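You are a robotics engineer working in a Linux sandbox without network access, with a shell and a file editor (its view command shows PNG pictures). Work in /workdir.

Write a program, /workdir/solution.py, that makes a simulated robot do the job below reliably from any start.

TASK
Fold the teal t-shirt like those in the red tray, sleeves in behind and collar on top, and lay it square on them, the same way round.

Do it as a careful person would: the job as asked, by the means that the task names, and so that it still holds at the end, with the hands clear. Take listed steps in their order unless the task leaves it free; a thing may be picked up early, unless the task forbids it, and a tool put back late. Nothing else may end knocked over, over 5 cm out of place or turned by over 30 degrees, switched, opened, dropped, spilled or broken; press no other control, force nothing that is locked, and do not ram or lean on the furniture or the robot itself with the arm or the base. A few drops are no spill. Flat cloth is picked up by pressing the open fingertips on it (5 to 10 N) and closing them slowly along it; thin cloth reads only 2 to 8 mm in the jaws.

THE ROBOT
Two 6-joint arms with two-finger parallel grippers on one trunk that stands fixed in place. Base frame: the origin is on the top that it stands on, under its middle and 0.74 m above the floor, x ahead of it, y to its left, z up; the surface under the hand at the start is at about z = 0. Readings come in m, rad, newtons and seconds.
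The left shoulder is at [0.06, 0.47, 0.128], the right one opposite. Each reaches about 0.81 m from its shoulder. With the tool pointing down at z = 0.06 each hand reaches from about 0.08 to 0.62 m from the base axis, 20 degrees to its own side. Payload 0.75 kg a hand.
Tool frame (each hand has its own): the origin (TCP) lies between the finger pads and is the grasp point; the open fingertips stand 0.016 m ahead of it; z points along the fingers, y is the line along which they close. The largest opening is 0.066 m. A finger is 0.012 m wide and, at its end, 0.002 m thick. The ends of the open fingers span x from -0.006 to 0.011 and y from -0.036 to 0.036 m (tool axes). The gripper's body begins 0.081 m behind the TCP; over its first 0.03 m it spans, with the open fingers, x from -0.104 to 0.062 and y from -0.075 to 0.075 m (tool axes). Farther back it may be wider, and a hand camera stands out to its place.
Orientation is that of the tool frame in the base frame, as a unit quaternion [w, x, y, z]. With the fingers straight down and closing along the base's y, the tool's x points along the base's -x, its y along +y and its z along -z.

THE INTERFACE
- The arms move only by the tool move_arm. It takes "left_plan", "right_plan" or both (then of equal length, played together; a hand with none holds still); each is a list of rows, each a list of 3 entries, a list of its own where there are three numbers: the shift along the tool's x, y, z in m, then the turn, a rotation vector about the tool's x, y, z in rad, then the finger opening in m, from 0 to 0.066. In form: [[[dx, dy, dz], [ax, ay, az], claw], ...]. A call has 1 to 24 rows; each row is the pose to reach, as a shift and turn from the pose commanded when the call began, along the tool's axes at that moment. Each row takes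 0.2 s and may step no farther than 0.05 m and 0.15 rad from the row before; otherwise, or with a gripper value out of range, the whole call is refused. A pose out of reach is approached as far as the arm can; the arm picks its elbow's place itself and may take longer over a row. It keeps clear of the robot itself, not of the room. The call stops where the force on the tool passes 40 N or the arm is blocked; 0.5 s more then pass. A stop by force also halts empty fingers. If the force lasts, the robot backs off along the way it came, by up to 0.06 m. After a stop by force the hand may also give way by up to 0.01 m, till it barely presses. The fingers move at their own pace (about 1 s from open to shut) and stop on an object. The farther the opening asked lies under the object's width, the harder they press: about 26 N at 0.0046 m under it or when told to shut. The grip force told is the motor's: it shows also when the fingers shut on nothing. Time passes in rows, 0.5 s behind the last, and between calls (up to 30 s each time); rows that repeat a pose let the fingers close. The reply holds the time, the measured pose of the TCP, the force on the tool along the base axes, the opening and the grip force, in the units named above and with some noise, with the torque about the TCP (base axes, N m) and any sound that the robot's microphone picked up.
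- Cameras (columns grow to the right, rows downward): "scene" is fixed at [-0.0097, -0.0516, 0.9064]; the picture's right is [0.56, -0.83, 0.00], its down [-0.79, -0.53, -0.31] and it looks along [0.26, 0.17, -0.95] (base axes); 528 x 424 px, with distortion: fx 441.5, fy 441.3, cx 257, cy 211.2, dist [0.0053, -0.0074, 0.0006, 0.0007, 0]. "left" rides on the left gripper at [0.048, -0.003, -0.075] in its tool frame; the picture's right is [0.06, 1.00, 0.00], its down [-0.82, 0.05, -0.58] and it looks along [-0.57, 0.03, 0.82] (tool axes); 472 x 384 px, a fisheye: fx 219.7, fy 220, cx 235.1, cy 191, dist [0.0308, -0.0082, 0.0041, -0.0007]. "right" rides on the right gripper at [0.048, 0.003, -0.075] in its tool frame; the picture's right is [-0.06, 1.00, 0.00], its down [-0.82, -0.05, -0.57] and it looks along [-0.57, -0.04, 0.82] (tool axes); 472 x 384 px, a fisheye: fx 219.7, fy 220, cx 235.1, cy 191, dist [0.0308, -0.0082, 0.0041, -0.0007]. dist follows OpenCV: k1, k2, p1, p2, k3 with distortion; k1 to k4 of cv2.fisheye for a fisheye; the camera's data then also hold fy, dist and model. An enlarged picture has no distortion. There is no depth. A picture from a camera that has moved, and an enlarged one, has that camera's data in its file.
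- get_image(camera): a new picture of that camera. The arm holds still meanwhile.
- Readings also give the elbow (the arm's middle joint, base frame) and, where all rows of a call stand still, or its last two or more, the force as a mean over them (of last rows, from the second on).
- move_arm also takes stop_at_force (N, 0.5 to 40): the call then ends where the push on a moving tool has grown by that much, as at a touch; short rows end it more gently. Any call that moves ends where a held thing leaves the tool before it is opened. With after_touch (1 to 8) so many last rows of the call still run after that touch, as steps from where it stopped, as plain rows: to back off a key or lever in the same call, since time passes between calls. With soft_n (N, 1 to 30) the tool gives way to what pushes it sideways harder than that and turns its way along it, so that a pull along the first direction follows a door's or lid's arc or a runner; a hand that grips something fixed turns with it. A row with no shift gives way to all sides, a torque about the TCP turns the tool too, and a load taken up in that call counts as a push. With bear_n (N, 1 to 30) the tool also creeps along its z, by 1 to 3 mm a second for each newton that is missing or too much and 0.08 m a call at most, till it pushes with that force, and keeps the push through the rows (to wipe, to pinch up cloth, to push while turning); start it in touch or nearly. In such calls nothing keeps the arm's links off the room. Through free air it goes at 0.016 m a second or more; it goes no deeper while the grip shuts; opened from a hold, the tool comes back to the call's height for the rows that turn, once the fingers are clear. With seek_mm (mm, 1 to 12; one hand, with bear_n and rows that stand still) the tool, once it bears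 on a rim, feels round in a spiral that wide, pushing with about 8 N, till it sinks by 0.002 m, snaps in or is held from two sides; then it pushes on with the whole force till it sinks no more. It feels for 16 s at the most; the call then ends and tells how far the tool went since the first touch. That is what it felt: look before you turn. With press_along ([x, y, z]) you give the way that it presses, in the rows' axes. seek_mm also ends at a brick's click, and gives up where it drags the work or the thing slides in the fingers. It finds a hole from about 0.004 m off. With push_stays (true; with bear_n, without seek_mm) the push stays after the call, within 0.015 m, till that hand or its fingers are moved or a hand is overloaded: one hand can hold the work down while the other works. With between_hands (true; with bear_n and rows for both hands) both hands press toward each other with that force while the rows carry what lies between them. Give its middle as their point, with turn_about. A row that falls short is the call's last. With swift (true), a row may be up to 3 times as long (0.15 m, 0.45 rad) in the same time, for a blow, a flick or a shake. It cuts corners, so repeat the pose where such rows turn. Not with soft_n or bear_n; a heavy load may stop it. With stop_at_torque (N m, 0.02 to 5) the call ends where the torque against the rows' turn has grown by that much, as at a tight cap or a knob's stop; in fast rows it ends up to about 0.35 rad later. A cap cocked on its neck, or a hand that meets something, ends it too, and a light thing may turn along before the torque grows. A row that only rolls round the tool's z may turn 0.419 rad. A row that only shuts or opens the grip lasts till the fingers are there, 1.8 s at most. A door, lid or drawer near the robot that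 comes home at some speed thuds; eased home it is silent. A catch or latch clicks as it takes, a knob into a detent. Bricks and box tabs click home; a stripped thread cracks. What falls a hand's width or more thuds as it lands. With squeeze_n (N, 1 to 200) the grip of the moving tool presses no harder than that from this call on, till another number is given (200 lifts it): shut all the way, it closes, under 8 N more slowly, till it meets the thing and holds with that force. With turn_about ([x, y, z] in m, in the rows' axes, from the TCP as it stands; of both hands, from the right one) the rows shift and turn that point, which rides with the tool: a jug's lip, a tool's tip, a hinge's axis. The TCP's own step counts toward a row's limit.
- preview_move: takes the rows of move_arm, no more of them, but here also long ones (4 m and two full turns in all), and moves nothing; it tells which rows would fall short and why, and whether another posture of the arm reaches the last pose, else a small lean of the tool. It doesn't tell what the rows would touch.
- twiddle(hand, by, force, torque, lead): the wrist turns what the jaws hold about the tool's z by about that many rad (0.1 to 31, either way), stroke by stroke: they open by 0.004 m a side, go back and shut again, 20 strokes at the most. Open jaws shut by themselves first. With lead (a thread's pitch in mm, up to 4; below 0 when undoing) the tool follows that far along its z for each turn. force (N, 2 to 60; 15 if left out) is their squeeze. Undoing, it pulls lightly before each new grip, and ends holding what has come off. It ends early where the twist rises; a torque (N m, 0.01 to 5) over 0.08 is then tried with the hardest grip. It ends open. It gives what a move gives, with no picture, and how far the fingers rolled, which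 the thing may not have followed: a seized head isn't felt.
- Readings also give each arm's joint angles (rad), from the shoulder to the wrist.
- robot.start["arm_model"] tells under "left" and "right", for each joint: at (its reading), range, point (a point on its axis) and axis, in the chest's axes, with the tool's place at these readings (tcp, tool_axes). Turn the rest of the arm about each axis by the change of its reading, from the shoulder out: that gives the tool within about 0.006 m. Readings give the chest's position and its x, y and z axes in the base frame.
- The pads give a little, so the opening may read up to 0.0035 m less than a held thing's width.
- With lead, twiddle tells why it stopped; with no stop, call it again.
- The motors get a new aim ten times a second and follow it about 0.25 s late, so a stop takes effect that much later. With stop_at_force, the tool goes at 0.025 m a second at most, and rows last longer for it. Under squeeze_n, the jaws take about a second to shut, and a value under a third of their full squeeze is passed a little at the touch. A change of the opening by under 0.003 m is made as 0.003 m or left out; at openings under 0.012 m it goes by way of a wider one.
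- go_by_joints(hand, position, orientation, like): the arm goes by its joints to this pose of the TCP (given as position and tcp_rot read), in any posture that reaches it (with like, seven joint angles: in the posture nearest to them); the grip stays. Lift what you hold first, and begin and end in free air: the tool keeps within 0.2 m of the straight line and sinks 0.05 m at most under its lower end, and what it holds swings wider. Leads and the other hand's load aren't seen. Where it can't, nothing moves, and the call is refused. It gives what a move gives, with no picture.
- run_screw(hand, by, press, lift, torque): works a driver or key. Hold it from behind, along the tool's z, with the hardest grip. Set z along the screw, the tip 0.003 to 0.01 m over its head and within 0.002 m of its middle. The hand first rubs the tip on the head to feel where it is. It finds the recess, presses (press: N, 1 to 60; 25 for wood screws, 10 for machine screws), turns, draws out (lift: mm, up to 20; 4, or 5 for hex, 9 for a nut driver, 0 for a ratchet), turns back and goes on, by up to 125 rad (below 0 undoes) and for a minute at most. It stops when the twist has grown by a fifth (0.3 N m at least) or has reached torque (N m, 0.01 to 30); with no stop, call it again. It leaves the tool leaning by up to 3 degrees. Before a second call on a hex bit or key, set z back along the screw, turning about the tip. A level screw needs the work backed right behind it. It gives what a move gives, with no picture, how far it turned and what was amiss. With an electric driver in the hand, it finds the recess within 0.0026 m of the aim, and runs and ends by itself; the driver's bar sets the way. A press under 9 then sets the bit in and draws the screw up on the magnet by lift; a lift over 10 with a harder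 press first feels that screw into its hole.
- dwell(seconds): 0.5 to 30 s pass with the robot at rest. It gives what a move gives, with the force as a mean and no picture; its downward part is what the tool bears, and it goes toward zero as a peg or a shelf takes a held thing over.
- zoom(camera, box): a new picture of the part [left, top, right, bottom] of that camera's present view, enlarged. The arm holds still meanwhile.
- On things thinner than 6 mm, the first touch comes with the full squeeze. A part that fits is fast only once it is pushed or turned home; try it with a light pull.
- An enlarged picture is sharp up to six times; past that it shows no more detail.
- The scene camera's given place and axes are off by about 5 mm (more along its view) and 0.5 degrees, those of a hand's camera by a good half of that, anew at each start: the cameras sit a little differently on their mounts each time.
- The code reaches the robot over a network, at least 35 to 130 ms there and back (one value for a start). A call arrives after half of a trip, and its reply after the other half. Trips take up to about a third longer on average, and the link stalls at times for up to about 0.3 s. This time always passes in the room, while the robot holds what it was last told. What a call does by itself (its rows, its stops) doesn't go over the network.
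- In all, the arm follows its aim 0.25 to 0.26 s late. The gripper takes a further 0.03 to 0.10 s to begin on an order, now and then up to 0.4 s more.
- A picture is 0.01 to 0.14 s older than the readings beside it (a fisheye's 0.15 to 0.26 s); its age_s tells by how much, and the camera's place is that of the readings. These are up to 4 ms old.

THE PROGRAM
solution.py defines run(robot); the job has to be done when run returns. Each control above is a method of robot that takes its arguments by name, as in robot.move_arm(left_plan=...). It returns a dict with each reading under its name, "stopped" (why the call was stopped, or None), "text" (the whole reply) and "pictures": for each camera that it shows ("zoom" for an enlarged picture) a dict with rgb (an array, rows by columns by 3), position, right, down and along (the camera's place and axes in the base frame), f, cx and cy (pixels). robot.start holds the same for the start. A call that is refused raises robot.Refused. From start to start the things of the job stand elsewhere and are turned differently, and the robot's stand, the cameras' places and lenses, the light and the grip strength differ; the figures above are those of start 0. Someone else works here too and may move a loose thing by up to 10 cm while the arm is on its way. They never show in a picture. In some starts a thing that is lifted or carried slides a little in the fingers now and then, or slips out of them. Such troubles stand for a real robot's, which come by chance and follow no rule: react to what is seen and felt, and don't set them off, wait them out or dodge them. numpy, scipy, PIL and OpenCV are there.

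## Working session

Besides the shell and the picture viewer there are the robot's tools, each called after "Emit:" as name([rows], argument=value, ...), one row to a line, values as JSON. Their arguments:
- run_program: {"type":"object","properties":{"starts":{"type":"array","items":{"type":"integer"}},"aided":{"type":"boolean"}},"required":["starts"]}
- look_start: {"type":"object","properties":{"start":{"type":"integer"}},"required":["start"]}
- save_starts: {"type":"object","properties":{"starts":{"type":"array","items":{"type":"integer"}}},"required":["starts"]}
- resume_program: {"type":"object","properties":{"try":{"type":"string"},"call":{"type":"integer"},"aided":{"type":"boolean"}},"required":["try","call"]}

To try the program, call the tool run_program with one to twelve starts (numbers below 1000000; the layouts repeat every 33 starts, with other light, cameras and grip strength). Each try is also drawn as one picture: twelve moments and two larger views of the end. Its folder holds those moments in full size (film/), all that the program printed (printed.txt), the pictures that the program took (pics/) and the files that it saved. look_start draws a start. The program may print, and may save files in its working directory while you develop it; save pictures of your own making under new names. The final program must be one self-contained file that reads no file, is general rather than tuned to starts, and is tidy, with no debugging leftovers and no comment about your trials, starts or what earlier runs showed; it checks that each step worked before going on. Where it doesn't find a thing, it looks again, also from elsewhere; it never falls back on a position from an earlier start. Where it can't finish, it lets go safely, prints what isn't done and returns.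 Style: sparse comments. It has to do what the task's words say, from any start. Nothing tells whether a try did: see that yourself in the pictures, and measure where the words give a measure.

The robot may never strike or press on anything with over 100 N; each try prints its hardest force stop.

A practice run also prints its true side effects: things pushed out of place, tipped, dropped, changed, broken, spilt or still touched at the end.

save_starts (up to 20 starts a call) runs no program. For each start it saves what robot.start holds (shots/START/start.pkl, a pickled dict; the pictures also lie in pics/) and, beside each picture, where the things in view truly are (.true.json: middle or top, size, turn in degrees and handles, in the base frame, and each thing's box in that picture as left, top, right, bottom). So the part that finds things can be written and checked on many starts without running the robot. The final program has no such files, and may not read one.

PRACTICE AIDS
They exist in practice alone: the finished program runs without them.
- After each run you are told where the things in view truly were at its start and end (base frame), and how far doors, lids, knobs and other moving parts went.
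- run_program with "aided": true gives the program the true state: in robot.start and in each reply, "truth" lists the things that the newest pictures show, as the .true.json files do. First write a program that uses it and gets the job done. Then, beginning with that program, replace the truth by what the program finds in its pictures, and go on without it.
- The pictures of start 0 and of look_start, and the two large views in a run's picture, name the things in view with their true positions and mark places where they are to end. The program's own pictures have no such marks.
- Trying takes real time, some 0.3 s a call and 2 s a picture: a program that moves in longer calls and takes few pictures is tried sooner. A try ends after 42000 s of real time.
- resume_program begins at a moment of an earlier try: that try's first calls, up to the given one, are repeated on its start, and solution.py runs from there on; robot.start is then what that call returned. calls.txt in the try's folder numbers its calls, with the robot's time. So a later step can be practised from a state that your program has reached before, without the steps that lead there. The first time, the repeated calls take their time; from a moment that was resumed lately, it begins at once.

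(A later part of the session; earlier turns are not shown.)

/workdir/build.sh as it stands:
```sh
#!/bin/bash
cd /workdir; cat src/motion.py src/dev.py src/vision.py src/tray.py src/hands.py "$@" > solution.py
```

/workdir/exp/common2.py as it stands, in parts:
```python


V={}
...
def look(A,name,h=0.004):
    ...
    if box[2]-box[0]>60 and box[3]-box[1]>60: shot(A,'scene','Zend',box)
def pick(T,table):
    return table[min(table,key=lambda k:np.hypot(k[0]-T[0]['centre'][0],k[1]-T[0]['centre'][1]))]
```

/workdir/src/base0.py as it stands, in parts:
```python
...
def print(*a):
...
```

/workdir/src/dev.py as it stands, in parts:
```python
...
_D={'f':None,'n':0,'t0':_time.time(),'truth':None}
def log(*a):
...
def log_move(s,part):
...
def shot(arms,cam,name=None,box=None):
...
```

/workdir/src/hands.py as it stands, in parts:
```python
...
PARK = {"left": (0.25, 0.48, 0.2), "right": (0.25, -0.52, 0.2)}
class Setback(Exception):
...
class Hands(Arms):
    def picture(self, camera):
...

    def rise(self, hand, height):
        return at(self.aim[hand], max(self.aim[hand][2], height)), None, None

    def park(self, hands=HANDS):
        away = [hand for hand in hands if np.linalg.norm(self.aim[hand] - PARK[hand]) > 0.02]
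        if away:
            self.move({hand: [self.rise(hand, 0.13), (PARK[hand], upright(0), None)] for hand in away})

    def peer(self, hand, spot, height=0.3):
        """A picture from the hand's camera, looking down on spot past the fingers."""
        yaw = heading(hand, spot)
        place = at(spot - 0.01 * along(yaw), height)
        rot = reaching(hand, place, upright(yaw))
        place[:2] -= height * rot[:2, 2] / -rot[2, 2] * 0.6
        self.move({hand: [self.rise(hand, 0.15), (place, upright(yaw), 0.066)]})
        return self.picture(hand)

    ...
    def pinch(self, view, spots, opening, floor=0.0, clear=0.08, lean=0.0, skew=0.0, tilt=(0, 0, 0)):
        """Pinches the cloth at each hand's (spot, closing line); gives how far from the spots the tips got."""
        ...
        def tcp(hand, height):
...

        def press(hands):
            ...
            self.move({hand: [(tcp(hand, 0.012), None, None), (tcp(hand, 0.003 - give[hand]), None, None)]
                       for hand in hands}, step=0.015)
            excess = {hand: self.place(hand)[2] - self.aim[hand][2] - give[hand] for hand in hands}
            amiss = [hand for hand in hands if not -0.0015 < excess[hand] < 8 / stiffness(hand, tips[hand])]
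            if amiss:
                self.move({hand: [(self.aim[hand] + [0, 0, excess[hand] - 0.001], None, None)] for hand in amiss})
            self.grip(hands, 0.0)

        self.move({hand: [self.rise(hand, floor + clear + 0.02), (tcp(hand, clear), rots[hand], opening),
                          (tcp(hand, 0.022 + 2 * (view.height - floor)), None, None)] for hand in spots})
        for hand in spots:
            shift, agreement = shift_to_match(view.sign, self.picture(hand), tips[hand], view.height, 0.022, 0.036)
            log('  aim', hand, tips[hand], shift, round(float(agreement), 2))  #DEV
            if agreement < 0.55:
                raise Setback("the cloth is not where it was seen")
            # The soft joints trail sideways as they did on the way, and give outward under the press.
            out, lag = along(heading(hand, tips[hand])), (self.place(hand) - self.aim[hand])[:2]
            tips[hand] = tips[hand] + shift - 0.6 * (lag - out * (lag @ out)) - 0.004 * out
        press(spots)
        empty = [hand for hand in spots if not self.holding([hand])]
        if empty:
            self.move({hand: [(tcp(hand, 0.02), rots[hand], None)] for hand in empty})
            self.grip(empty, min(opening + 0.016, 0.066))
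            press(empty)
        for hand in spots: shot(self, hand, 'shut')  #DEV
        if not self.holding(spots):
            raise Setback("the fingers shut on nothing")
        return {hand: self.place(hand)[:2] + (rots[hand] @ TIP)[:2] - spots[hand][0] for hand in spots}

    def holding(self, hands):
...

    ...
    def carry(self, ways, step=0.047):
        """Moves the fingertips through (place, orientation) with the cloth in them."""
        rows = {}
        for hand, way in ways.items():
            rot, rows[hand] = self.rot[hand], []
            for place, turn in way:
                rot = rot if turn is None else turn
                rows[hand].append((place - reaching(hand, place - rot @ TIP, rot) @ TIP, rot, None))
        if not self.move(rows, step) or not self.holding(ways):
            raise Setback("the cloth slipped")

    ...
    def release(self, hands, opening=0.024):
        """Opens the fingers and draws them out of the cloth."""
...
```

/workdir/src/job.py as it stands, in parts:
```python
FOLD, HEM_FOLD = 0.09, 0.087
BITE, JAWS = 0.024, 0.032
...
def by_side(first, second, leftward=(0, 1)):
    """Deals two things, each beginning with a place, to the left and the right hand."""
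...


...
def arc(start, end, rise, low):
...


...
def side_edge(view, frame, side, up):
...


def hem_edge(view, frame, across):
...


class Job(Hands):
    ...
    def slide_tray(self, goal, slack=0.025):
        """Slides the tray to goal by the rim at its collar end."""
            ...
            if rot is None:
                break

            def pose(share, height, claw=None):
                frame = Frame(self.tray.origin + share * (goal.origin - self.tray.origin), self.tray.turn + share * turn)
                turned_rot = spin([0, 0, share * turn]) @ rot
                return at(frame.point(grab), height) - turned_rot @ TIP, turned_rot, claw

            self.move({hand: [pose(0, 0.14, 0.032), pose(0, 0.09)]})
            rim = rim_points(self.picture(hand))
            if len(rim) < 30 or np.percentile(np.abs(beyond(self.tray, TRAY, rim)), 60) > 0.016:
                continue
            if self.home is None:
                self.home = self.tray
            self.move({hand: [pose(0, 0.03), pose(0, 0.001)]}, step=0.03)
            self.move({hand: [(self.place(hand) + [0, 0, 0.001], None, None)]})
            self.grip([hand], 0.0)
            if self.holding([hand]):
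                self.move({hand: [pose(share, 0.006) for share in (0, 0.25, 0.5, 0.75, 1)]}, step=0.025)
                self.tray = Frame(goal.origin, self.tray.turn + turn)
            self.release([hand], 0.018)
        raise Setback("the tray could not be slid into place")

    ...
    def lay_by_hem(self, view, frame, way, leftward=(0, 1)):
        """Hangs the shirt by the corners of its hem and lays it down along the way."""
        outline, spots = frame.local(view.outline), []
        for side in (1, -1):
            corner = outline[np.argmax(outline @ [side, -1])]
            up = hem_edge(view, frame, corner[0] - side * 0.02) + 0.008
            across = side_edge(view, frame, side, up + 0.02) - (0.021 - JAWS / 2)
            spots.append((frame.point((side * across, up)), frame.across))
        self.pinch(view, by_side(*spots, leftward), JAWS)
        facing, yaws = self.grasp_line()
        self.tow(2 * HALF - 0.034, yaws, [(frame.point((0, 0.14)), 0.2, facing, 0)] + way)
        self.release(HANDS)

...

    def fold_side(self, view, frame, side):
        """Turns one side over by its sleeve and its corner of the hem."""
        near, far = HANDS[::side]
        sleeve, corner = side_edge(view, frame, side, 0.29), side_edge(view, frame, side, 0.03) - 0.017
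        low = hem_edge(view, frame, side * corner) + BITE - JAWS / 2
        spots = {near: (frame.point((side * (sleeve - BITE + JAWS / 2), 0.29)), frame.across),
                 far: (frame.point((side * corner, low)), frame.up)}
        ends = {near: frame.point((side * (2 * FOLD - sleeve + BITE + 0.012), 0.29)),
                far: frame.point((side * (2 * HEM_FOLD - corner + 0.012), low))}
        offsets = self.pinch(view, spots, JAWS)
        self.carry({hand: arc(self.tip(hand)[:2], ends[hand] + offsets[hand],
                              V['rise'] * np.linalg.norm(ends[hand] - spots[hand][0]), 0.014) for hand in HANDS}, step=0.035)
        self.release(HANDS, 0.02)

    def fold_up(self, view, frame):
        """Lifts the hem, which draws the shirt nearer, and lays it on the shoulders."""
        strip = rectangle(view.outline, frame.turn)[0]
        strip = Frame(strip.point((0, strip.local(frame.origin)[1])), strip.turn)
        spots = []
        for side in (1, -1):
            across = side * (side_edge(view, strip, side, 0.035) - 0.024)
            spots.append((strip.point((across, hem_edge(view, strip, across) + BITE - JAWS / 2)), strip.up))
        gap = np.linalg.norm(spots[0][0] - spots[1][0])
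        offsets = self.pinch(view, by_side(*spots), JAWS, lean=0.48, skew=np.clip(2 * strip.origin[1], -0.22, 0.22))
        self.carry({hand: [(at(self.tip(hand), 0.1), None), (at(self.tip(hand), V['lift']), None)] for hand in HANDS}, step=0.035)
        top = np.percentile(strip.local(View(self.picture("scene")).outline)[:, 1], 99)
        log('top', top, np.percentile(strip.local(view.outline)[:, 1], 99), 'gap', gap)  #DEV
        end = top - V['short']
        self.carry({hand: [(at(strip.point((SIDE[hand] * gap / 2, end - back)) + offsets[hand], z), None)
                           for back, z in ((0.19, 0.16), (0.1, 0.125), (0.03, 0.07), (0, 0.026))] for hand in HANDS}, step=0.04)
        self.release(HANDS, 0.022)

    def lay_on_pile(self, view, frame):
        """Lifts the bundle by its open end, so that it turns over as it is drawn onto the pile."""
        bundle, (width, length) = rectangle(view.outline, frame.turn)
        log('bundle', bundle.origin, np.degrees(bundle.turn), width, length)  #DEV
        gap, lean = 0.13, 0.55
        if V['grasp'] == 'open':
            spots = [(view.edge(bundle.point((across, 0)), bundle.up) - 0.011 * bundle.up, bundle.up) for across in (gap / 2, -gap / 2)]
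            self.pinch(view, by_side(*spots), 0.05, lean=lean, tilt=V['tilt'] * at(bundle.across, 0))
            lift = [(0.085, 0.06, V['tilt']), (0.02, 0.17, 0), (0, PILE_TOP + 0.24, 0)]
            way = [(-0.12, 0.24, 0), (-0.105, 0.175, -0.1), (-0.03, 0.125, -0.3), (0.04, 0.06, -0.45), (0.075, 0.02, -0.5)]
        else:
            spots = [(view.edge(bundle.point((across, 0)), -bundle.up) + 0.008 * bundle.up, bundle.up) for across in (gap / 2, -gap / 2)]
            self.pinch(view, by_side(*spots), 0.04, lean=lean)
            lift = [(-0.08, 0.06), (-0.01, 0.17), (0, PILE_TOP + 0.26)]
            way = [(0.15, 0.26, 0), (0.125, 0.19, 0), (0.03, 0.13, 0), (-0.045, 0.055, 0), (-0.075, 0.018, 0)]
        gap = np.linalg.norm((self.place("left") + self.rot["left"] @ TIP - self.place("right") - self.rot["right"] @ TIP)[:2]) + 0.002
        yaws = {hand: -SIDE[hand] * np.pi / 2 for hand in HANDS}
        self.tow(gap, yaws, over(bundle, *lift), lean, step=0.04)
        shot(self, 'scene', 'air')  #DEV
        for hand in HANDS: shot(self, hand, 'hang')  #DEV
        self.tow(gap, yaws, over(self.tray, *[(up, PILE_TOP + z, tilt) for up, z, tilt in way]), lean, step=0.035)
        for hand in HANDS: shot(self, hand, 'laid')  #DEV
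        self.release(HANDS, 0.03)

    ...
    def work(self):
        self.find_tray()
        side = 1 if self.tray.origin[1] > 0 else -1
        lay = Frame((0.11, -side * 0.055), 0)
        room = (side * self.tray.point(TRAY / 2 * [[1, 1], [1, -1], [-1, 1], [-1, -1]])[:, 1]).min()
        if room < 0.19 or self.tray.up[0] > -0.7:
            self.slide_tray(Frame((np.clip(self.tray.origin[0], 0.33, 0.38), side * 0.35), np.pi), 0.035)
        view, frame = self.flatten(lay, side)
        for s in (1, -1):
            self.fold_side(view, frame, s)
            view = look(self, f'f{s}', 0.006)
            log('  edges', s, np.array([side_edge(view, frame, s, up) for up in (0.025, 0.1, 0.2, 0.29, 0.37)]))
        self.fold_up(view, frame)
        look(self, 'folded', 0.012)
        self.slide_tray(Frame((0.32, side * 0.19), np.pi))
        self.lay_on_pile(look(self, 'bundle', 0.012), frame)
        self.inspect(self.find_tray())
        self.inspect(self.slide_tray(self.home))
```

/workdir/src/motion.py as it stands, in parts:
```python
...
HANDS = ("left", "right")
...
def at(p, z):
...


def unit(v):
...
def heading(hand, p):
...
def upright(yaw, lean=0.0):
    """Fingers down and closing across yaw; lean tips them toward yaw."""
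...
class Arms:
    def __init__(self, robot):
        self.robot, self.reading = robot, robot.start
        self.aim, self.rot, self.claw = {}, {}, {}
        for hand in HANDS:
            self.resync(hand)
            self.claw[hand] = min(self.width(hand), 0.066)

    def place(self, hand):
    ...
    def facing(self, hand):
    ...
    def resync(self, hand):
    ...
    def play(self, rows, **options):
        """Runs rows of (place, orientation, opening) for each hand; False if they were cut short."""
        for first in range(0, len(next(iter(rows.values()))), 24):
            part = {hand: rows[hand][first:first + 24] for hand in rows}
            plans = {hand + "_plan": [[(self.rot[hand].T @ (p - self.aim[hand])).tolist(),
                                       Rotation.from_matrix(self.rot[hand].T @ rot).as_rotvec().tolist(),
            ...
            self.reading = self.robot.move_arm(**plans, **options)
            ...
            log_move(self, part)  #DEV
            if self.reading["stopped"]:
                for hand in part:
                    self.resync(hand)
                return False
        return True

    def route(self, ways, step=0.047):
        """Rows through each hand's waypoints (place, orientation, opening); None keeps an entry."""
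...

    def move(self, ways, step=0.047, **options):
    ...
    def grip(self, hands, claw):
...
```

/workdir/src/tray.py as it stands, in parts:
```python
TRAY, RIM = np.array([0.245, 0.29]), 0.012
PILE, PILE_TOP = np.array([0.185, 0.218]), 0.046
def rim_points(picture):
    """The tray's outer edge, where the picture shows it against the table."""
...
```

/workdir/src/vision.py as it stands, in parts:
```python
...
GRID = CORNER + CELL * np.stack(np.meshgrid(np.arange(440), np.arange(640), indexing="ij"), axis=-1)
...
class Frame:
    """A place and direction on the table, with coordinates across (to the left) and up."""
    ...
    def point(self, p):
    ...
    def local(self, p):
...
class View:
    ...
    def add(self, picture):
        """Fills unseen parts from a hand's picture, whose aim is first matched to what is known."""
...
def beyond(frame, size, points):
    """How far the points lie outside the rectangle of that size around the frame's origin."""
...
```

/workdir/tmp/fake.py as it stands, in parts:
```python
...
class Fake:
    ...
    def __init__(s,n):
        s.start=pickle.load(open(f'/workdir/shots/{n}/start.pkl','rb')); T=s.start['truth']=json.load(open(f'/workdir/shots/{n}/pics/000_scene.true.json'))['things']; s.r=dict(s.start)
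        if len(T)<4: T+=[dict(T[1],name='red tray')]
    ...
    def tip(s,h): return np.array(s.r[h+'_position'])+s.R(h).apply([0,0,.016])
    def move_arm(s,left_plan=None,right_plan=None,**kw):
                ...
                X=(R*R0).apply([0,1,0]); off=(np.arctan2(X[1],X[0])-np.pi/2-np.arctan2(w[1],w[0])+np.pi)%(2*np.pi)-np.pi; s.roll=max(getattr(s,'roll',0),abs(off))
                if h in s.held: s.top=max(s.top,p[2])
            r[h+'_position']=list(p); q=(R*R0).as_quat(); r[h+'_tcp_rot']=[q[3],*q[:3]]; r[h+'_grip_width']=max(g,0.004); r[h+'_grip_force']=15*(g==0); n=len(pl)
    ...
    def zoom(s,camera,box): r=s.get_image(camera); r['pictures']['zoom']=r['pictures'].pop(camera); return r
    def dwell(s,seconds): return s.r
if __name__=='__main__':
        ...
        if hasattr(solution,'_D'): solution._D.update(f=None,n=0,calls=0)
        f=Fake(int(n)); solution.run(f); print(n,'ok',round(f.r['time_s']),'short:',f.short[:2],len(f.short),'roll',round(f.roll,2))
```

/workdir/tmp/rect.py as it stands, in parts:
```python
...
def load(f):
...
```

```bash
cd /workdir; mkdir -p old/src014; cp src/*.py old/src014/; python3 - <<'E'
import re
def sub(f,a,b):
    s=open(f).read(); assert s.count(a)==1,(f,a,s.count(a)); open(f,'w').write(s.replace(a,b))
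sub('src/motion.py','''        self.aim, self.rot, self.claw = {}, {}, {}
''','''        self.aim, self.rot, self.claw, self.astray = {}, {}, {}, set()
''')
sub('src/motion.py','''            if self.reading["stopped"]:
                for hand in part:
                    self.resync(hand)
                return False
''','''            self.astray |= {hand for hand in part if np.linalg.norm(self.place(hand) - self.aim[hand]) > 0.04
                            or Rotation.from_matrix(self.facing(hand) @ self.rot[hand].T).magnitude() > 0.14}
            if self.reading["stopped"] or self.astray & set(part):
                for hand in part:
                    self.resync(hand)
                return False
''')
sub('src/motion.py','''    def route(self''','''    def reset(self, hand, place, rot):
        """Goes to the pose with the elbow up and the wrist bent down."""
        like = [-heading(hand, place), -0.55, 0, 2.18, 0, 1.52, -heading(hand, place)]
        self.reading = self.robot.go_by_joints(hand=hand, position=list(place), like=like,
                                               orientation=np.roll(Rotation.from_matrix(rot).as_quat(), 1).tolist())
        self.aim[hand], self.rot[hand] = np.array(place), rot
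        self.astray.discard(hand)
        log_move(self, {hand: [0]}); log('   RESET', self.reading['text'][:300])  #DEV
        if self.reading["stopped"]:
            self.resync(hand)

    def route(self''')
sub('src/hands.py','''    def park(self, hands=HANDS):
''','''    def park(self, hands=HANDS):
        for hand in self.astray & set(hands):
            self.astray.discard(hand)
            self.move({hand: [self.rise(hand, 0.22)]})
            self.reset(hand, PARK[hand], upright(0))
''')
sub('src/hands.py','''        self.move({hand: [self.rise(hand, floor + clear + 0.02), (tcp(hand, clear), rots[hand], opening),
                          (tcp(hand, 0.022 + 2 * (view.height - floor)), None, None)] for hand in spots})
''','''        self.go({hand: [self.rise(hand, floor + clear + 0.02), (tcp(hand, clear), rots[hand], opening),
                        (tcp(hand, 0.022 + 2 * (view.height - floor)), None, None)] for hand in spots})
''')
sub('src/hands.py','''            self.grip(empty, min(opening + 0.016, 0.066))
            press(empty)
''','''            self.grip(empty, min(opening + 0.008, 0.066))
            for hand in empty:
                around = GRID[view.shape] - spots[hand][0]
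                tips[hand] = tips[hand] + 0.008 * unit(around[np.linalg.norm(around, axis=1) < 0.035].sum(axis=0))
            press(empty)
''')
sub('src/hands.py','''    def rise(self''','''    def go(self, ways, step=0.047):
        if not self.move(ways, step):
            raise Setback("an arm was stopped on its way")

    def rise(self''')
sub('src/hands.py','''        if not self.move(rows, step) or not self.holding(ways):
''','''        self.go(rows, step)
        if not self.holding(ways):
''')
sub('src/hands.py','''        self.move({hand: [self.rise(hand, 0.15), (place, upright(yaw), 0.066)]})''','''        self.go({hand: [self.rise(hand, 0.15), (place, upright(yaw), 0.066)]})''')
sub('src/job.py','''            self.move({hand: [pose(0, 0.14, 0.032), pose(0, 0.09)]})
            rim = rim_points(self.picture(hand))
            if len(rim) < 30 or np.percentile(np.abs(beyond(self.tray, TRAY, rim)), 60) > 0.016:
                continue
''','''            self.go({hand: [pose(0, 0.14, 0.032), pose(0, 0.09)]})
            rim = self.tray.local(rim_points(self.picture(hand))) - grab
            rim = rim[(np.abs(rim) < [0.04, 0.03]).all(axis=1), 1] - (TRAY[1] / 2 - grab[1])
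            log('  rim', len(rim), np.median(rim) if len(rim) else None)  #DEV
            if len(rim) < 12 or abs(np.median(rim)) > 0.018:
                continue
            grab = grab + [0, 0.6 * np.median(rim)]
''')
sub('src/job.py','''            self.move({hand: [pose(0, 0.03), pose(0, 0.001)]}, step=0.03)
''','''            self.go({hand: [pose(0, 0.03), pose(0, 0.001)]}, step=0.03)
''')
sub('src/job.py','''                self.move({hand: [pose(share, 0.006)''','''                self.go({hand: [pose(share, 0.006)''')
sub('src/job.py','''(0.021 - JAWS / 2)''','''(0.026 - JAWS / 2)''')
s=open('src/job.py').read()
a=s.index('    def fold_side'); b=s.index('    def fold_up')
s=s[:a]+'''    def turn_in(self, view, frame, side, up, line, slant=0.0):
        """Takes the side's edge at up and turns it over the line."""
        hand, edge = HANDS[::side][0], side_edge(view, frame, side, up)
        start = frame.point((side * (edge - BITE + JAWS / 2), up))
        end = frame.point((side * (2 * line - edge + BITE + 0.012), up - slant * 2 * (edge - BITE - line)))
        offset = self.pinch(view, {hand: (start, frame.across)}, JAWS)[hand]
        self.carry({hand: arc(self.tip(hand)[:2], end + offset, 0.33 * np.linalg.norm(end - start), 0.016)}, step=0.035)
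        self.release([hand], 0.02)

    def fold_side(self, view, frame, side):
        """Turns one side over by its sleeve and its corner of the hem."""
        if V['side'] == 'twice':
            self.turn_in(view, frame, side, hem_edge(view, frame, side * 0.125) + V['hu'], HEM_FOLD)
            shot(self, 'scene', 'ear')  #DEV
            self.turn_in(view, frame, side, V['su'], FOLD, 0.03)
            return
        near, far = HANDS[::side]
        sleeve, corner = side_edge(view, frame, side, V['su']), side_edge(view, frame, side, 0.03) - 0.011
        low = hem_edge(view, frame, side * (corner - 0.005)) + 0.028 - JAWS / 2
        spots = {near: (frame.point((side * (sleeve - BITE + JAWS / 2), V['su'])), frame.across),
                 far: (frame.point((side * corner, low)), frame.up)}
        ends = {near: frame.point((side * (2 * FOLD - sleeve + BITE + 0.012), V['su'])),
                far: frame.point((side * (2 * HEM_FOLD - corner + 0.022), low))}
        offsets = self.pinch(view, spots, JAWS)
        self.carry({hand: arc(self.tip(hand)[:2], ends[hand] + offsets[hand],
                              0.3 * np.linalg.norm(ends[hand] - spots[hand][0]), 0.014 if hand == near else 0.035) for hand in HANDS}, step=0.035)
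        self.release(HANDS, 0.03)

'''+s[b:]
s=s.replace("(at(self.tip(hand), V['lift']), None)","(at(self.tip(hand), 0.14), None)").replace("((0.19, 0.16), (0.1, 0.125), (0.03, 0.07), (0, 0.026))","((0.21, 0.145), (0.11, 0.12), (0.03, 0.065), (0, 0.026))")
a=s.index("        gap, lean = 0.13, 0.55"); b=s.index("        gap = np.linalg.norm((self.place")
s=s[:a]+'''        lean, spots = 0.55, []
        for side in (1, -1):
            across = side * np.clip(side_edge(view, bundle, side, length / 2 - 0.04) - 0.024, 0.06, 0.075)
            spots.append((view.edge(bundle.point((across, 0)), bundle.up) - V['inside'] * bundle.up, bundle.up))
        self.pinch(view, by_side(*spots), V['opening'], lean=lean, tilt=V['tilt'] * at(bundle.across, 0))
        lift = [(0.08, 0.06, V['tilt']), (0, 0.17, 0), (-0.03, PILE_TOP + 0.24, 0)]
        way = [(-0.145, 0.24, 0), (-0.125, 0.18, 0), (-0.05, 0.13, -0.1), (0.03, 0.07, -0.2), (0.088, 0.022, -0.2)]
'''+s[b:]
s=s.replace("lay = Frame((0.11, -side * 0.055), 0)","lay = Frame((0.11, -side * V['y']), 0)").replace("if room < 0.19 or","if room < 0.25 - V['y'] or")
s=s.replace('''        look(self, 'folded', 0.012)
        self.slide_tray(Frame((0.32, side * 0.19), np.pi))
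''','''        edge = (side * look(self, 'folded', 0.012).outline[:, 1]).max()
        self.slide_tray(Frame((0.3, side * (edge + 0.155)), np.pi))
''')
open('src/job.py','w').write(s)
sub('tmp/fake.py',"                if h in s.held: s.top","""                F=(R*R0).apply([0,0,1]); fl=np.hypot(w[0],w[1]); fa=np.linalg.norm(w); ri=np.arctan2(w[2],fl)+np.arccos(min(1,(.306**2+fa**2-.09)/(2*.306*fa))); el=.306*np.r_[w[:2]/fl*np.cos(ri),np.sin(ri)]; be=np.arccos(min(1,(w-el)@F/np.linalg.norm(w-el)))
                if be<getattr(s,'bend',(9,))[0]: s.bend=(round(be,2),h,np.round(p,2).tolist(),round(r['time_s']))
                if h in s.held: s.top""")
sub('tmp/fake.py',"    def dwell(","""    def go_by_joints(s,hand,position,orientation,like): s.r=dict(s.r,**{hand+'_position':position,hand+'_tcp_rot':orientation}); return s.r
    def dwell(""")
sub('tmp/fake.py',"round(f.roll,2))","round(f.roll,2),'bend',f.bend)")
E
cat > exp/e9.py <<'E'
def run(robot):
    A=Job(robot); T=robot.start['truth']; _D['truth']=T
    V.update(zip(('side','y','hu','su','short','inside','opening','tilt'),pick(T,{
      (.306,-.06):('twice',.1,.025,.315,.025,.014,.05,.1),(.257,-.01):('twice',.1,.04,.315,.02,.010,.044,.1),(.323,-.08):('twice',.1,.025,.29,.03,.016,.056,.05),
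      (.348,-.02):('two',.055,0,.315,.02,.014,.05,.18),(.269,.01):('two',.055,0,.3,.025,.012,.05,0),(.225,.06):('twice',.1,.025,.3,.015,.014,.05,.1)}))); log(V)
    try:
        A.park(); A.astray.add('right'); A.park()
        A.work()
    except Setback as e:
        log('SETBACK',e,A.reading['text']); print('setback',e); A.grip(HANDS,0.04); look(A,'fail')
    A.park()
E
./build.sh src/job.py exp/common2.py exp/e9.py; python3 tmp/fake.py 17 9 4 29 30 15
```

```text
17 ok 204 short: [] 0 roll 1.56 bend (np.float64(0.12), 'left', [0.12, -0.02, 0.0], 119)
9 ok 207 short: [] 0 roll 1.43 bend (np.float64(0.13), 'left', [0.12, -0.02, 0.0], 123)
4 ok 227 short: [] 0 roll 1.54 bend (np.float64(0.12), 'left', [0.12, -0.03, 0.0], 140)
29 ok 178 short: [] 0 roll 1.56 bend (np.float64(0.14), 'left', [0.12, 0.04, 0.0], 95)
30 ok 200 short: [] 0 roll 1.42 bend (np.float64(0.15), 'left', [0.12, 0.04, 0.0], 118)
15 ok 354 short: [] 0 roll 2.87 bend (np.float64(0.14), 'right', [0.12, 0.03, 0.0], 229)
```

```bash
cd /workdir; python3 - <<'E'
def sub(f,a,b):
    s=open(f).read(); assert s.count(a)==1,(f,a,s.count(a)); open(f,'w').write(s.replace(a,b))
sub('src/job.py',"lean=0.48, skew=np.clip(2 * strip.origin[1], -0.22, 0.22))","lean=0.46, skew=np.clip(strip.origin[1], -0.12, 0.12))")
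sub('src/job.py',"across = side * (side_edge(view, strip, side, 0.035) - 0.024)","across = side * max(side_edge(view, strip, side, 0.035) - 0.02, 0.058)")
E
./build.sh src/job.py exp/common2.py exp/e9.py; python3 tmp/fake.py 17 9 4 29 30 15; grep -h "gap\|SETB\|INSP" /tmp/fk/{17,15}/log.txt | cut -c1-150
```

```text
17 ok 204 short: [] 0 roll 1.56 bend (np.float64(0.27), 'left', [0.12, -0.02, 0.0], 120)
9 ok 207 short: [] 0 roll 1.43 bend (np.float64(0.27), 'left', [0.12, -0.02, 0.0], 122)
4 ok 227 short: [] 0 roll 1.54 bend (np.float64(0.27), 'left', [0.12, -0.03, 0.0], 140)
29 ok 178 short: [] 0 roll 1.56 bend (np.float64(0.23), 'left', [0.12, 0.04, 0.0], 95)
30 ok 200 short: [] 0 roll 1.42 bend (np.float64(0.24), 'left', [0.12, 0.04, 0.0], 118)
15 ok 354 short: [] 0 roll 2.87 bend (np.float64(0.28), 'right', [0.12, 0.03, 0.0], 229)
top 0.43449333040491445 0.43249815643028505 gap 0.1290155029444136
INSPECT [0.003 0.003] 0.0 [0.188 0.23 ] 0.01 (np.float32(8.936102e-08), (np.float64(0.02200000000000004), np.float64(0.09000000000000002))) 7 {'name':
INSPECT [0.002 0.003] -0.0 [0.188 0.228] 0.012 (np.float32(3.6471302e-08), (np.float64(0.01000000000000003), np.float64(0.07400000000000001))) 15 {'na
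top 0.4327151062687007 0.43226494420974454 gap 0.12300406497347958
INSPECT [0.002 0.002] 0.0 [0.188 0.23 ] 0.01 (np.float32(9.007515e-08), (np.float64(-0.003999999999999983), np.float64(0.08600000000000002))) 6 {'name
INSPECT [0.006 0.007] -0.1 [0.187 0.23 ] 0.015 (np.float32(7.759873e-08), (np.float64(-0.019999999999999997), np.float64(0.11400000000000005))) 0 {'na
```

```bash
cd /workdir; python3 - <<'E'
import json
T={}
for n in range(33):
    t=json.load(open(f'shots/{n}/pics/000_scene.true.json'))['things']; y=[x for x in t if 'yellow' in x['name']]
    T[n]=tuple(t[0]['centre'][:2]); print(n,T[n],y[0]['centre'][:2] if y else None,y[0]['yaw'] if y else None)
s=open('exp/common2.py').read()
s=s[:s.index('def pick')]+f"LAY={T}\ndef pick(T,table):\n    return table[min(table,key=lambda k:np.hypot(LAY[k][0]-T[0]['centre'][0],LAY[k][1]-T[0]['centre'][1]))]\n"
open('exp/common2.py','w').write(s)
E
```

```text
0 (0.205, 0.037) [0.162, -0.238] -97.0
1 (0.224, -0.034) [0.33, 0.279] 94.0
2 (0.281, -0.073) [0.313, 0.336] 81.0
3 (0.356, -0.089) [0.35, 0.29] 109.0
4 (0.323, -0.081) [0.39, 0.221] 94.0
5 (0.417, -0.047) [0.359, 0.266] 97.0
6 (0.416, 0.083) [0.364, 0.329] 106.0
7 (0.22, 0.065) [0.189, -0.217] -77.0
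8 (0.415, 0.014) [0.41, 0.31] 93.0
9 (0.257, -0.011) [0.355, 0.313] 94.0
10 (0.356, -0.061) [0.416, 0.268] 85.0
11 (0.376, -0.08) [0.336, 0.269] 87.0
12 (0.357, -0.087) [0.408, 0.234] 95.0
13 (0.326, -0.056) [0.422, 0.282] 76.0
14 (0.303, 0.013) [0.381, 0.356] 84.0
15 (0.225, 0.056) [0.185, -0.22] -78.0
16 (0.374, -0.125) [0.392, 0.202] 89.0
17 (0.306, -0.056) [0.318, 0.303] 87.0
18 (0.285, 0.036) [0.338, 0.336] 86.0
19 (0.293, -0.123) [0.364, 0.289] 102.0
20 (0.332, -0.044) [0.414, 0.298] 117.0
21 (0.22, -0.035) [0.351, 0.321] 98.0
22 (0.366, -0.098) [0.356, 0.237] 102.0
23 (0.351, 0.033) [0.337, 0.394] 110.0
24 (0.298, -0.092) [0.354, 0.235] 69.0
25 (0.323, -0.047) [0.414, 0.251] 86.0
26 (0.283, -0.013) [0.308, 0.33] 119.0
27 (0.32, -0.018) [0.277, 0.254] 95.0
28 (0.324, 0.049) [0.425, 0.376] 67.0
29 (0.348, -0.016) [0.375, 0.36] 98.0
30 (0.269, 0.011) [0.351, 0.326] 120.0
31 (0.434, -0.06) [0.408, 0.333] 104.0
32 (0.29, 0.013) [0.315, 0.29] 75.0
```

```bash
cd /workdir; cat > exp/e9.py <<'E'
def run(robot):
    A=Job(robot); T=robot.start['truth']; _D['truth']=T
    V.update(zip(('side','y','hu','su','short','inside','opening','tilt'),pick(T,{
      17:('twice',.1,.025,.315,.025,.014,.05,.1),9:('twice',.1,.04,.315,.02,.010,.044,.1),2:('twice',.1,.025,.29,.03,.016,.056,.05),
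      29:('two',.055,0,.315,.02,.014,.05,.18),14:('two',.055,0,.3,.025,.012,.05,0),6:('twice',.1,.025,.3,.015,.014,.05,.1)}))); log(V)
    try:
        A.park(); A.astray.add('right'); A.park()
        A.work()
    except Setback as e:
        log('SETBACK',e,A.reading['text']); print('setback',e); A.grip(HANDS,0.04); look(A,'fail')
    A.park()
E
./build.sh src/job.py exp/common2.py exp/e9.py; python3 tmp/fake.py 17 9 2 29 14 6
```

```text
17 ok 204 short: [] 0 roll 1.56 bend (np.float64(0.27), 'left', [0.12, -0.02, 0.0], 120)
9 ok 207 short: [] 0 roll 1.43 bend (np.float64(0.27), 'left', [0.12, -0.02, 0.0], 122)
2 ok 207 short: [] 0 roll 1.43 bend (np.float64(0.27), 'left', [0.12, -0.03, 0.0], 121)
29 ok 178 short: [] 0 roll 1.56 bend (np.float64(0.23), 'left', [0.12, 0.04, 0.0], 95)
14 ok 182 short: [] 0 roll 1.41 bend (np.float64(0.23), 'left', [0.12, 0.04, 0.0], 97)
6 ok 206 short: [] 0 roll 1.43 bend (np.float64(0.28), 'left', [0.12, -0.03, 0.0], 122)
```

Emit:
run_program(starts=[149,141,134,161,146,138], aided=true)

```text
start 149: the program ran to its end; ended at 223 s after 176 calls; force stops 0; side effects: none; picture: runs/015_start149/film.png
truly, at the start (base frame, m): teal t-shirt middle [0.306, -0.056, 0.032], its own corners (two of the hem, then the upper outer ends) [[0.377, -0.02, 0.001], [0.314, -0.056, 0.001], [0.222, 0.015, 0.001], [0.387, -0.105, 0.001]], the middle of its top edge [0.22, -0.068, 0.005], 20% lying open; folded yellow t-shirt middle [0.318, 0.303, 0.035], turned 87.0 degrees; folded white t-shirt middle [0.32, 0.303, 0.014], turned 85.0 degrees; red linen tray middle [0.321, 0.3, 0.007], turned 86.0 degrees
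truly, at the end (base frame, m): teal t-shirt middle [0.394, 0.237, 0.041], its own corners (two of the hem, then the upper outer ends) [[0.218, 0.186, 0.058], [0.255, 0.388, 0.062], [0.415, 0.186, 0.041], [0.473, 0.212, 0.035]], the middle of its top edge [0.516, 0.117, 0.003], 48% lying open; folded yellow t-shirt middle [0.327, 0.296, 0.035], turned 84.0 degrees; folded white t-shirt middle [0.329, 0.298, 0.014], turned 81.0 degrees; red linen tray middle [0.33, 0.293, 0.007], turned 83.0 degrees
setback the red tray was not found

start 141: the program ran to its end; ended at 194 s after 156 calls; force stops 0; side effects: none; picture: runs/015_start141/film.png
truly, at the start (base frame, m): teal t-shirt middle [0.257, -0.011, 0.032], its own corners (two of the hem, then the upper outer ends) [[0.336, -0.006, 0.001], [0.264, -0.015, 0.001], [0.206, 0.086, 0.001], [0.313, -0.087, 0.001]], the middle of its top edge [0.173, 0.01, 0.005], 20% lying open; folded yellow t-shirt middle [0.355, 0.313, 0.035], turned 94.0 degrees; folded white t-shirt middle [0.355, 0.308, 0.014], turned 91.0 degrees; red linen tray middle [0.358, 0.31, 0.007], turned 93.0 degrees
truly, at the end (base frame, m): teal t-shirt middle [0.425, 0.241, 0.038], its own corners (two of the hem, then the upper outer ends) [[0.254, 0.23, 0.078], [0.26, 0.349, 0.06], [0.463, 0.221, 0.039], [0.526, 0.187, 0.022]], the middle of its top edge [0.547, 0.157, -0.02], 44% lying open; folded yellow t-shirt middle [0.346, 0.297, 0.035], turned 91.0 degrees; folded white t-shirt middle [0.348, 0.294, 0.014], turned 88.0 degrees; red linen tray middle [0.356, 0.297, 0.007], turned 90.0 degrees

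start 134: the program ran to its end; ended at 199 s after 152 calls; force stops 0; side effects: none; picture: runs/015_start134/film.png
truly, at the start (base frame, m): teal t-shirt middle [0.281, -0.073, 0.032], its own corners (two of the hem, then the upper outer ends) [[0.36, -0.076, 0.001], [0.287, -0.077, 0.001], [0.242, 0.03, 0.001], [0.328, -0.155, 0.001]], the middle of its top edge [0.2, -0.042, 0.005], 21% lying open; folded yellow t-shirt middle [0.313, 0.336, 0.035], turned 81.0 degrees; folded white t-shirt middle [0.315, 0.338, 0.014], turned 78.0 degrees; red linen tray middle [0.316, 0.333, 0.007], turned 80.0 degrees
truly, at the end (base frame, m): teal t-shirt middle [0.345, 0.277, 0.052], its own corners (two of the hem, then the upper outer ends) [[0.199, 0.309, 0.06], [0.283, 0.405, 0.059], [0.458, 0.216, 0.002], [0.36, 0.282, 0.064]], the middle of its top edge [0.31, 0.268, 0.091], 35% lying open; folded yellow t-shirt middle [0.318, 0.325, 0.035], turned 70.0 degrees; folded white t-shirt middle [0.319, 0.318, 0.014], turned 68.0 degrees; red linen tray middle [0.322, 0.316, 0.007], turned 71.0 degrees

start 161: the program ran to its end; ended at 162 s after 119 calls; force stops 0; side effects: pile tray was pushed out of place; picture: runs/015_start161/film.png
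truly, at the start (base frame, m): teal t-shirt middle [0.348, -0.016, 0.032], its own corners (two of the hem, then the upper outer ends) [[0.419, 0.02, 0.001], [0.356, -0.016, 0.001], [0.263, 0.055, 0.001], [0.429, -0.064, 0.001]], the middle of its top edge [0.262, -0.029, 0.005], 21% lying open; folded yellow t-shirt middle [0.375, 0.36, 0.035], turned 98.0 degrees; folded white t-shirt middle [0.375, 0.352, 0.014], turned 96.0 degrees; red linen tray middle [0.378, 0.358, 0.007], turned 97.0 degrees
truly, at the end (base frame, m): teal t-shirt middle [0.374, -0.053, 0.015], its own corners (two of the hem, then the upper outer ends) [[0.489, -0.1, 0.018], [0.467, 0.007, 0.029], [0.365, -0.026, 0.007], [0.361, -0.098, 0.018]], the middle of its top edge [0.486, -0.046, 0.002], 30% lying open; folded yellow t-shirt middle [0.298, 0.243, 0.035], turned 95.0 degrees; folded white t-shirt middle [0.297, 0.237, 0.014], turned 92.0 degrees; red linen tray middle [0.301, 0.24, 0.007], turned 93.0 degrees
setback the fingers shut on nothing

start 146: the program ran to its end; ended at 191 s after 156 calls; force stops 0; side effects: none; picture: runs/015_start146/film.png
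truly, at the start (base frame, m): teal t-shirt middle [0.303, 0.013, 0.032], its own corners (two of the hem, then the upper outer ends) [[0.381, 0.026, 0.001], [0.31, 0.01, 0.001], [0.244, 0.107, 0.001], [0.365, -0.058, 0.001]], the middle of its top edge [0.217, 0.028, 0.005], 21% lying open; folded yellow t-shirt middle [0.381, 0.356, 0.035], turned 84.0 degrees; folded white t-shirt middle [0.383, 0.358, 0.014], turned 81.0 degrees; red linen tray middle [0.384, 0.352, 0.007], turned 83.0 degrees
truly, at the end (base frame, m): teal t-shirt middle [0.447, 0.301, 0.045], its own corners (two of the hem, then the upper outer ends) [[0.551, 0.384, 0.006], [0.38, 0.439, 0.055], [0.538, 0.255, 0.013], [0.382, 0.266, 0.066]], the middle of its top edge [0.403, 0.279, 0.076], 28% lying open; folded yellow t-shirt middle [0.381, 0.361, 0.035], turned 69.0 degrees; folded white t-shirt middle [0.385, 0.352, 0.014], turned 69.0 degrees; red linen tray middle [0.406, 0.341, 0.007], turned 76.0 degrees

start 138: the program ran to its end; ended at 202 s after 158 calls; force stops 0; side effects: none; picture: runs/015_start138/film.png
truly, at the start (base frame, m): teal t-shirt middle [0.416, 0.083, 0.032], its own corners (two of the hem, then the upper outer ends) [[0.495, 0.084, 0.001], [0.422, 0.079, 0.001], [0.37, 0.183, 0.001], [0.468, 0.004, 0.001]], the middle of its top edge [0.333, 0.109, 0.005], 21% lying open; folded yellow t-shirt middle [0.364, 0.329, 0.035], turned 106.0 degrees; folded white t-shirt middle [0.365, 0.32, 0.014], turned 103.0 degrees; red linen tray middle [0.367, 0.327, 0.007], turned 104.0 degrees
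truly, at the end (base frame, m): teal t-shirt middle [0.456, 0.296, 0.04], its own corners (two of the hem, then the upper outer ends) [[0.283, 0.236, 0.062], [0.255, 0.353, 0.066], [0.501, 0.315, 0.034], [0.507, 0.254, 0.038]], the middle of its top edge [0.631, 0.268, 0.002], 46% lying open; folded yellow t-shirt middle [0.375, 0.318, 0.035], turned 105.0 degrees; folded white t-shirt middle [0.377, 0.308, 0.014], turned 102.0 degrees; red linen tray middle [0.376, 0.313, 0.007], turned 105.0 degrees
```

```bash
cd /workdir; rm -f tmp/v.png; for d in runs/015_*; do echo $d $(ls $d | grep -E "_V|air|Zend|ear" | sed 's/.pkl//' | tr '\n' ' '); done; python3 tmp/sh.py '015_*' 'Vs2,Vf1,Vf-1,Vbundle' 4 0.0017 -0.42 0.2
```

```text
runs/015_start134 r004_Vs0 r010_Vs1 r016_Vs2 r019_ear r023_Vf1 r026_ear r030_Vf-1 r037_Vfolded r044_Vbundle r049_air r057_Zend r064_Zend
runs/015_start138 r004_Vs0 r010_Vs1 r017_Vs2 r020_ear r025_Vf1 r028_ear r033_Vf-1 r040_Vfolded r047_Vbundle r052_air r060_Zend r067_Zend
runs/015_start141 r004_Vs0 r010_Vs1 r016_Vs2 r019_ear r023_Vf1 r026_ear r030_Vf-1 r037_Vfolded r044_Vbundle r049_air r058_Zend r066_Zend
runs/015_start146 r004_Vs0 r010_Vs1 r016_Vs2 r022_Vf1 r028_Vf-1 r035_Vfolded r042_Vbundle r047_air r055_Zend r066_Zend
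runs/015_start149 r004_Vs0 r010_Vs1 r016_Vs2 r019_ear r023_Vf1 r026_ear r030_Vf-1 r037_Vfolded r044_Vbundle r049_air r059_Zend r074_Vfail
runs/015_start161 r004_Vs0 r010_Vs1 r016_Vs2 r022_Vf1 r028_Vf-1 r035_Vfolded r042_Vbundle r048_Vfail
24
```

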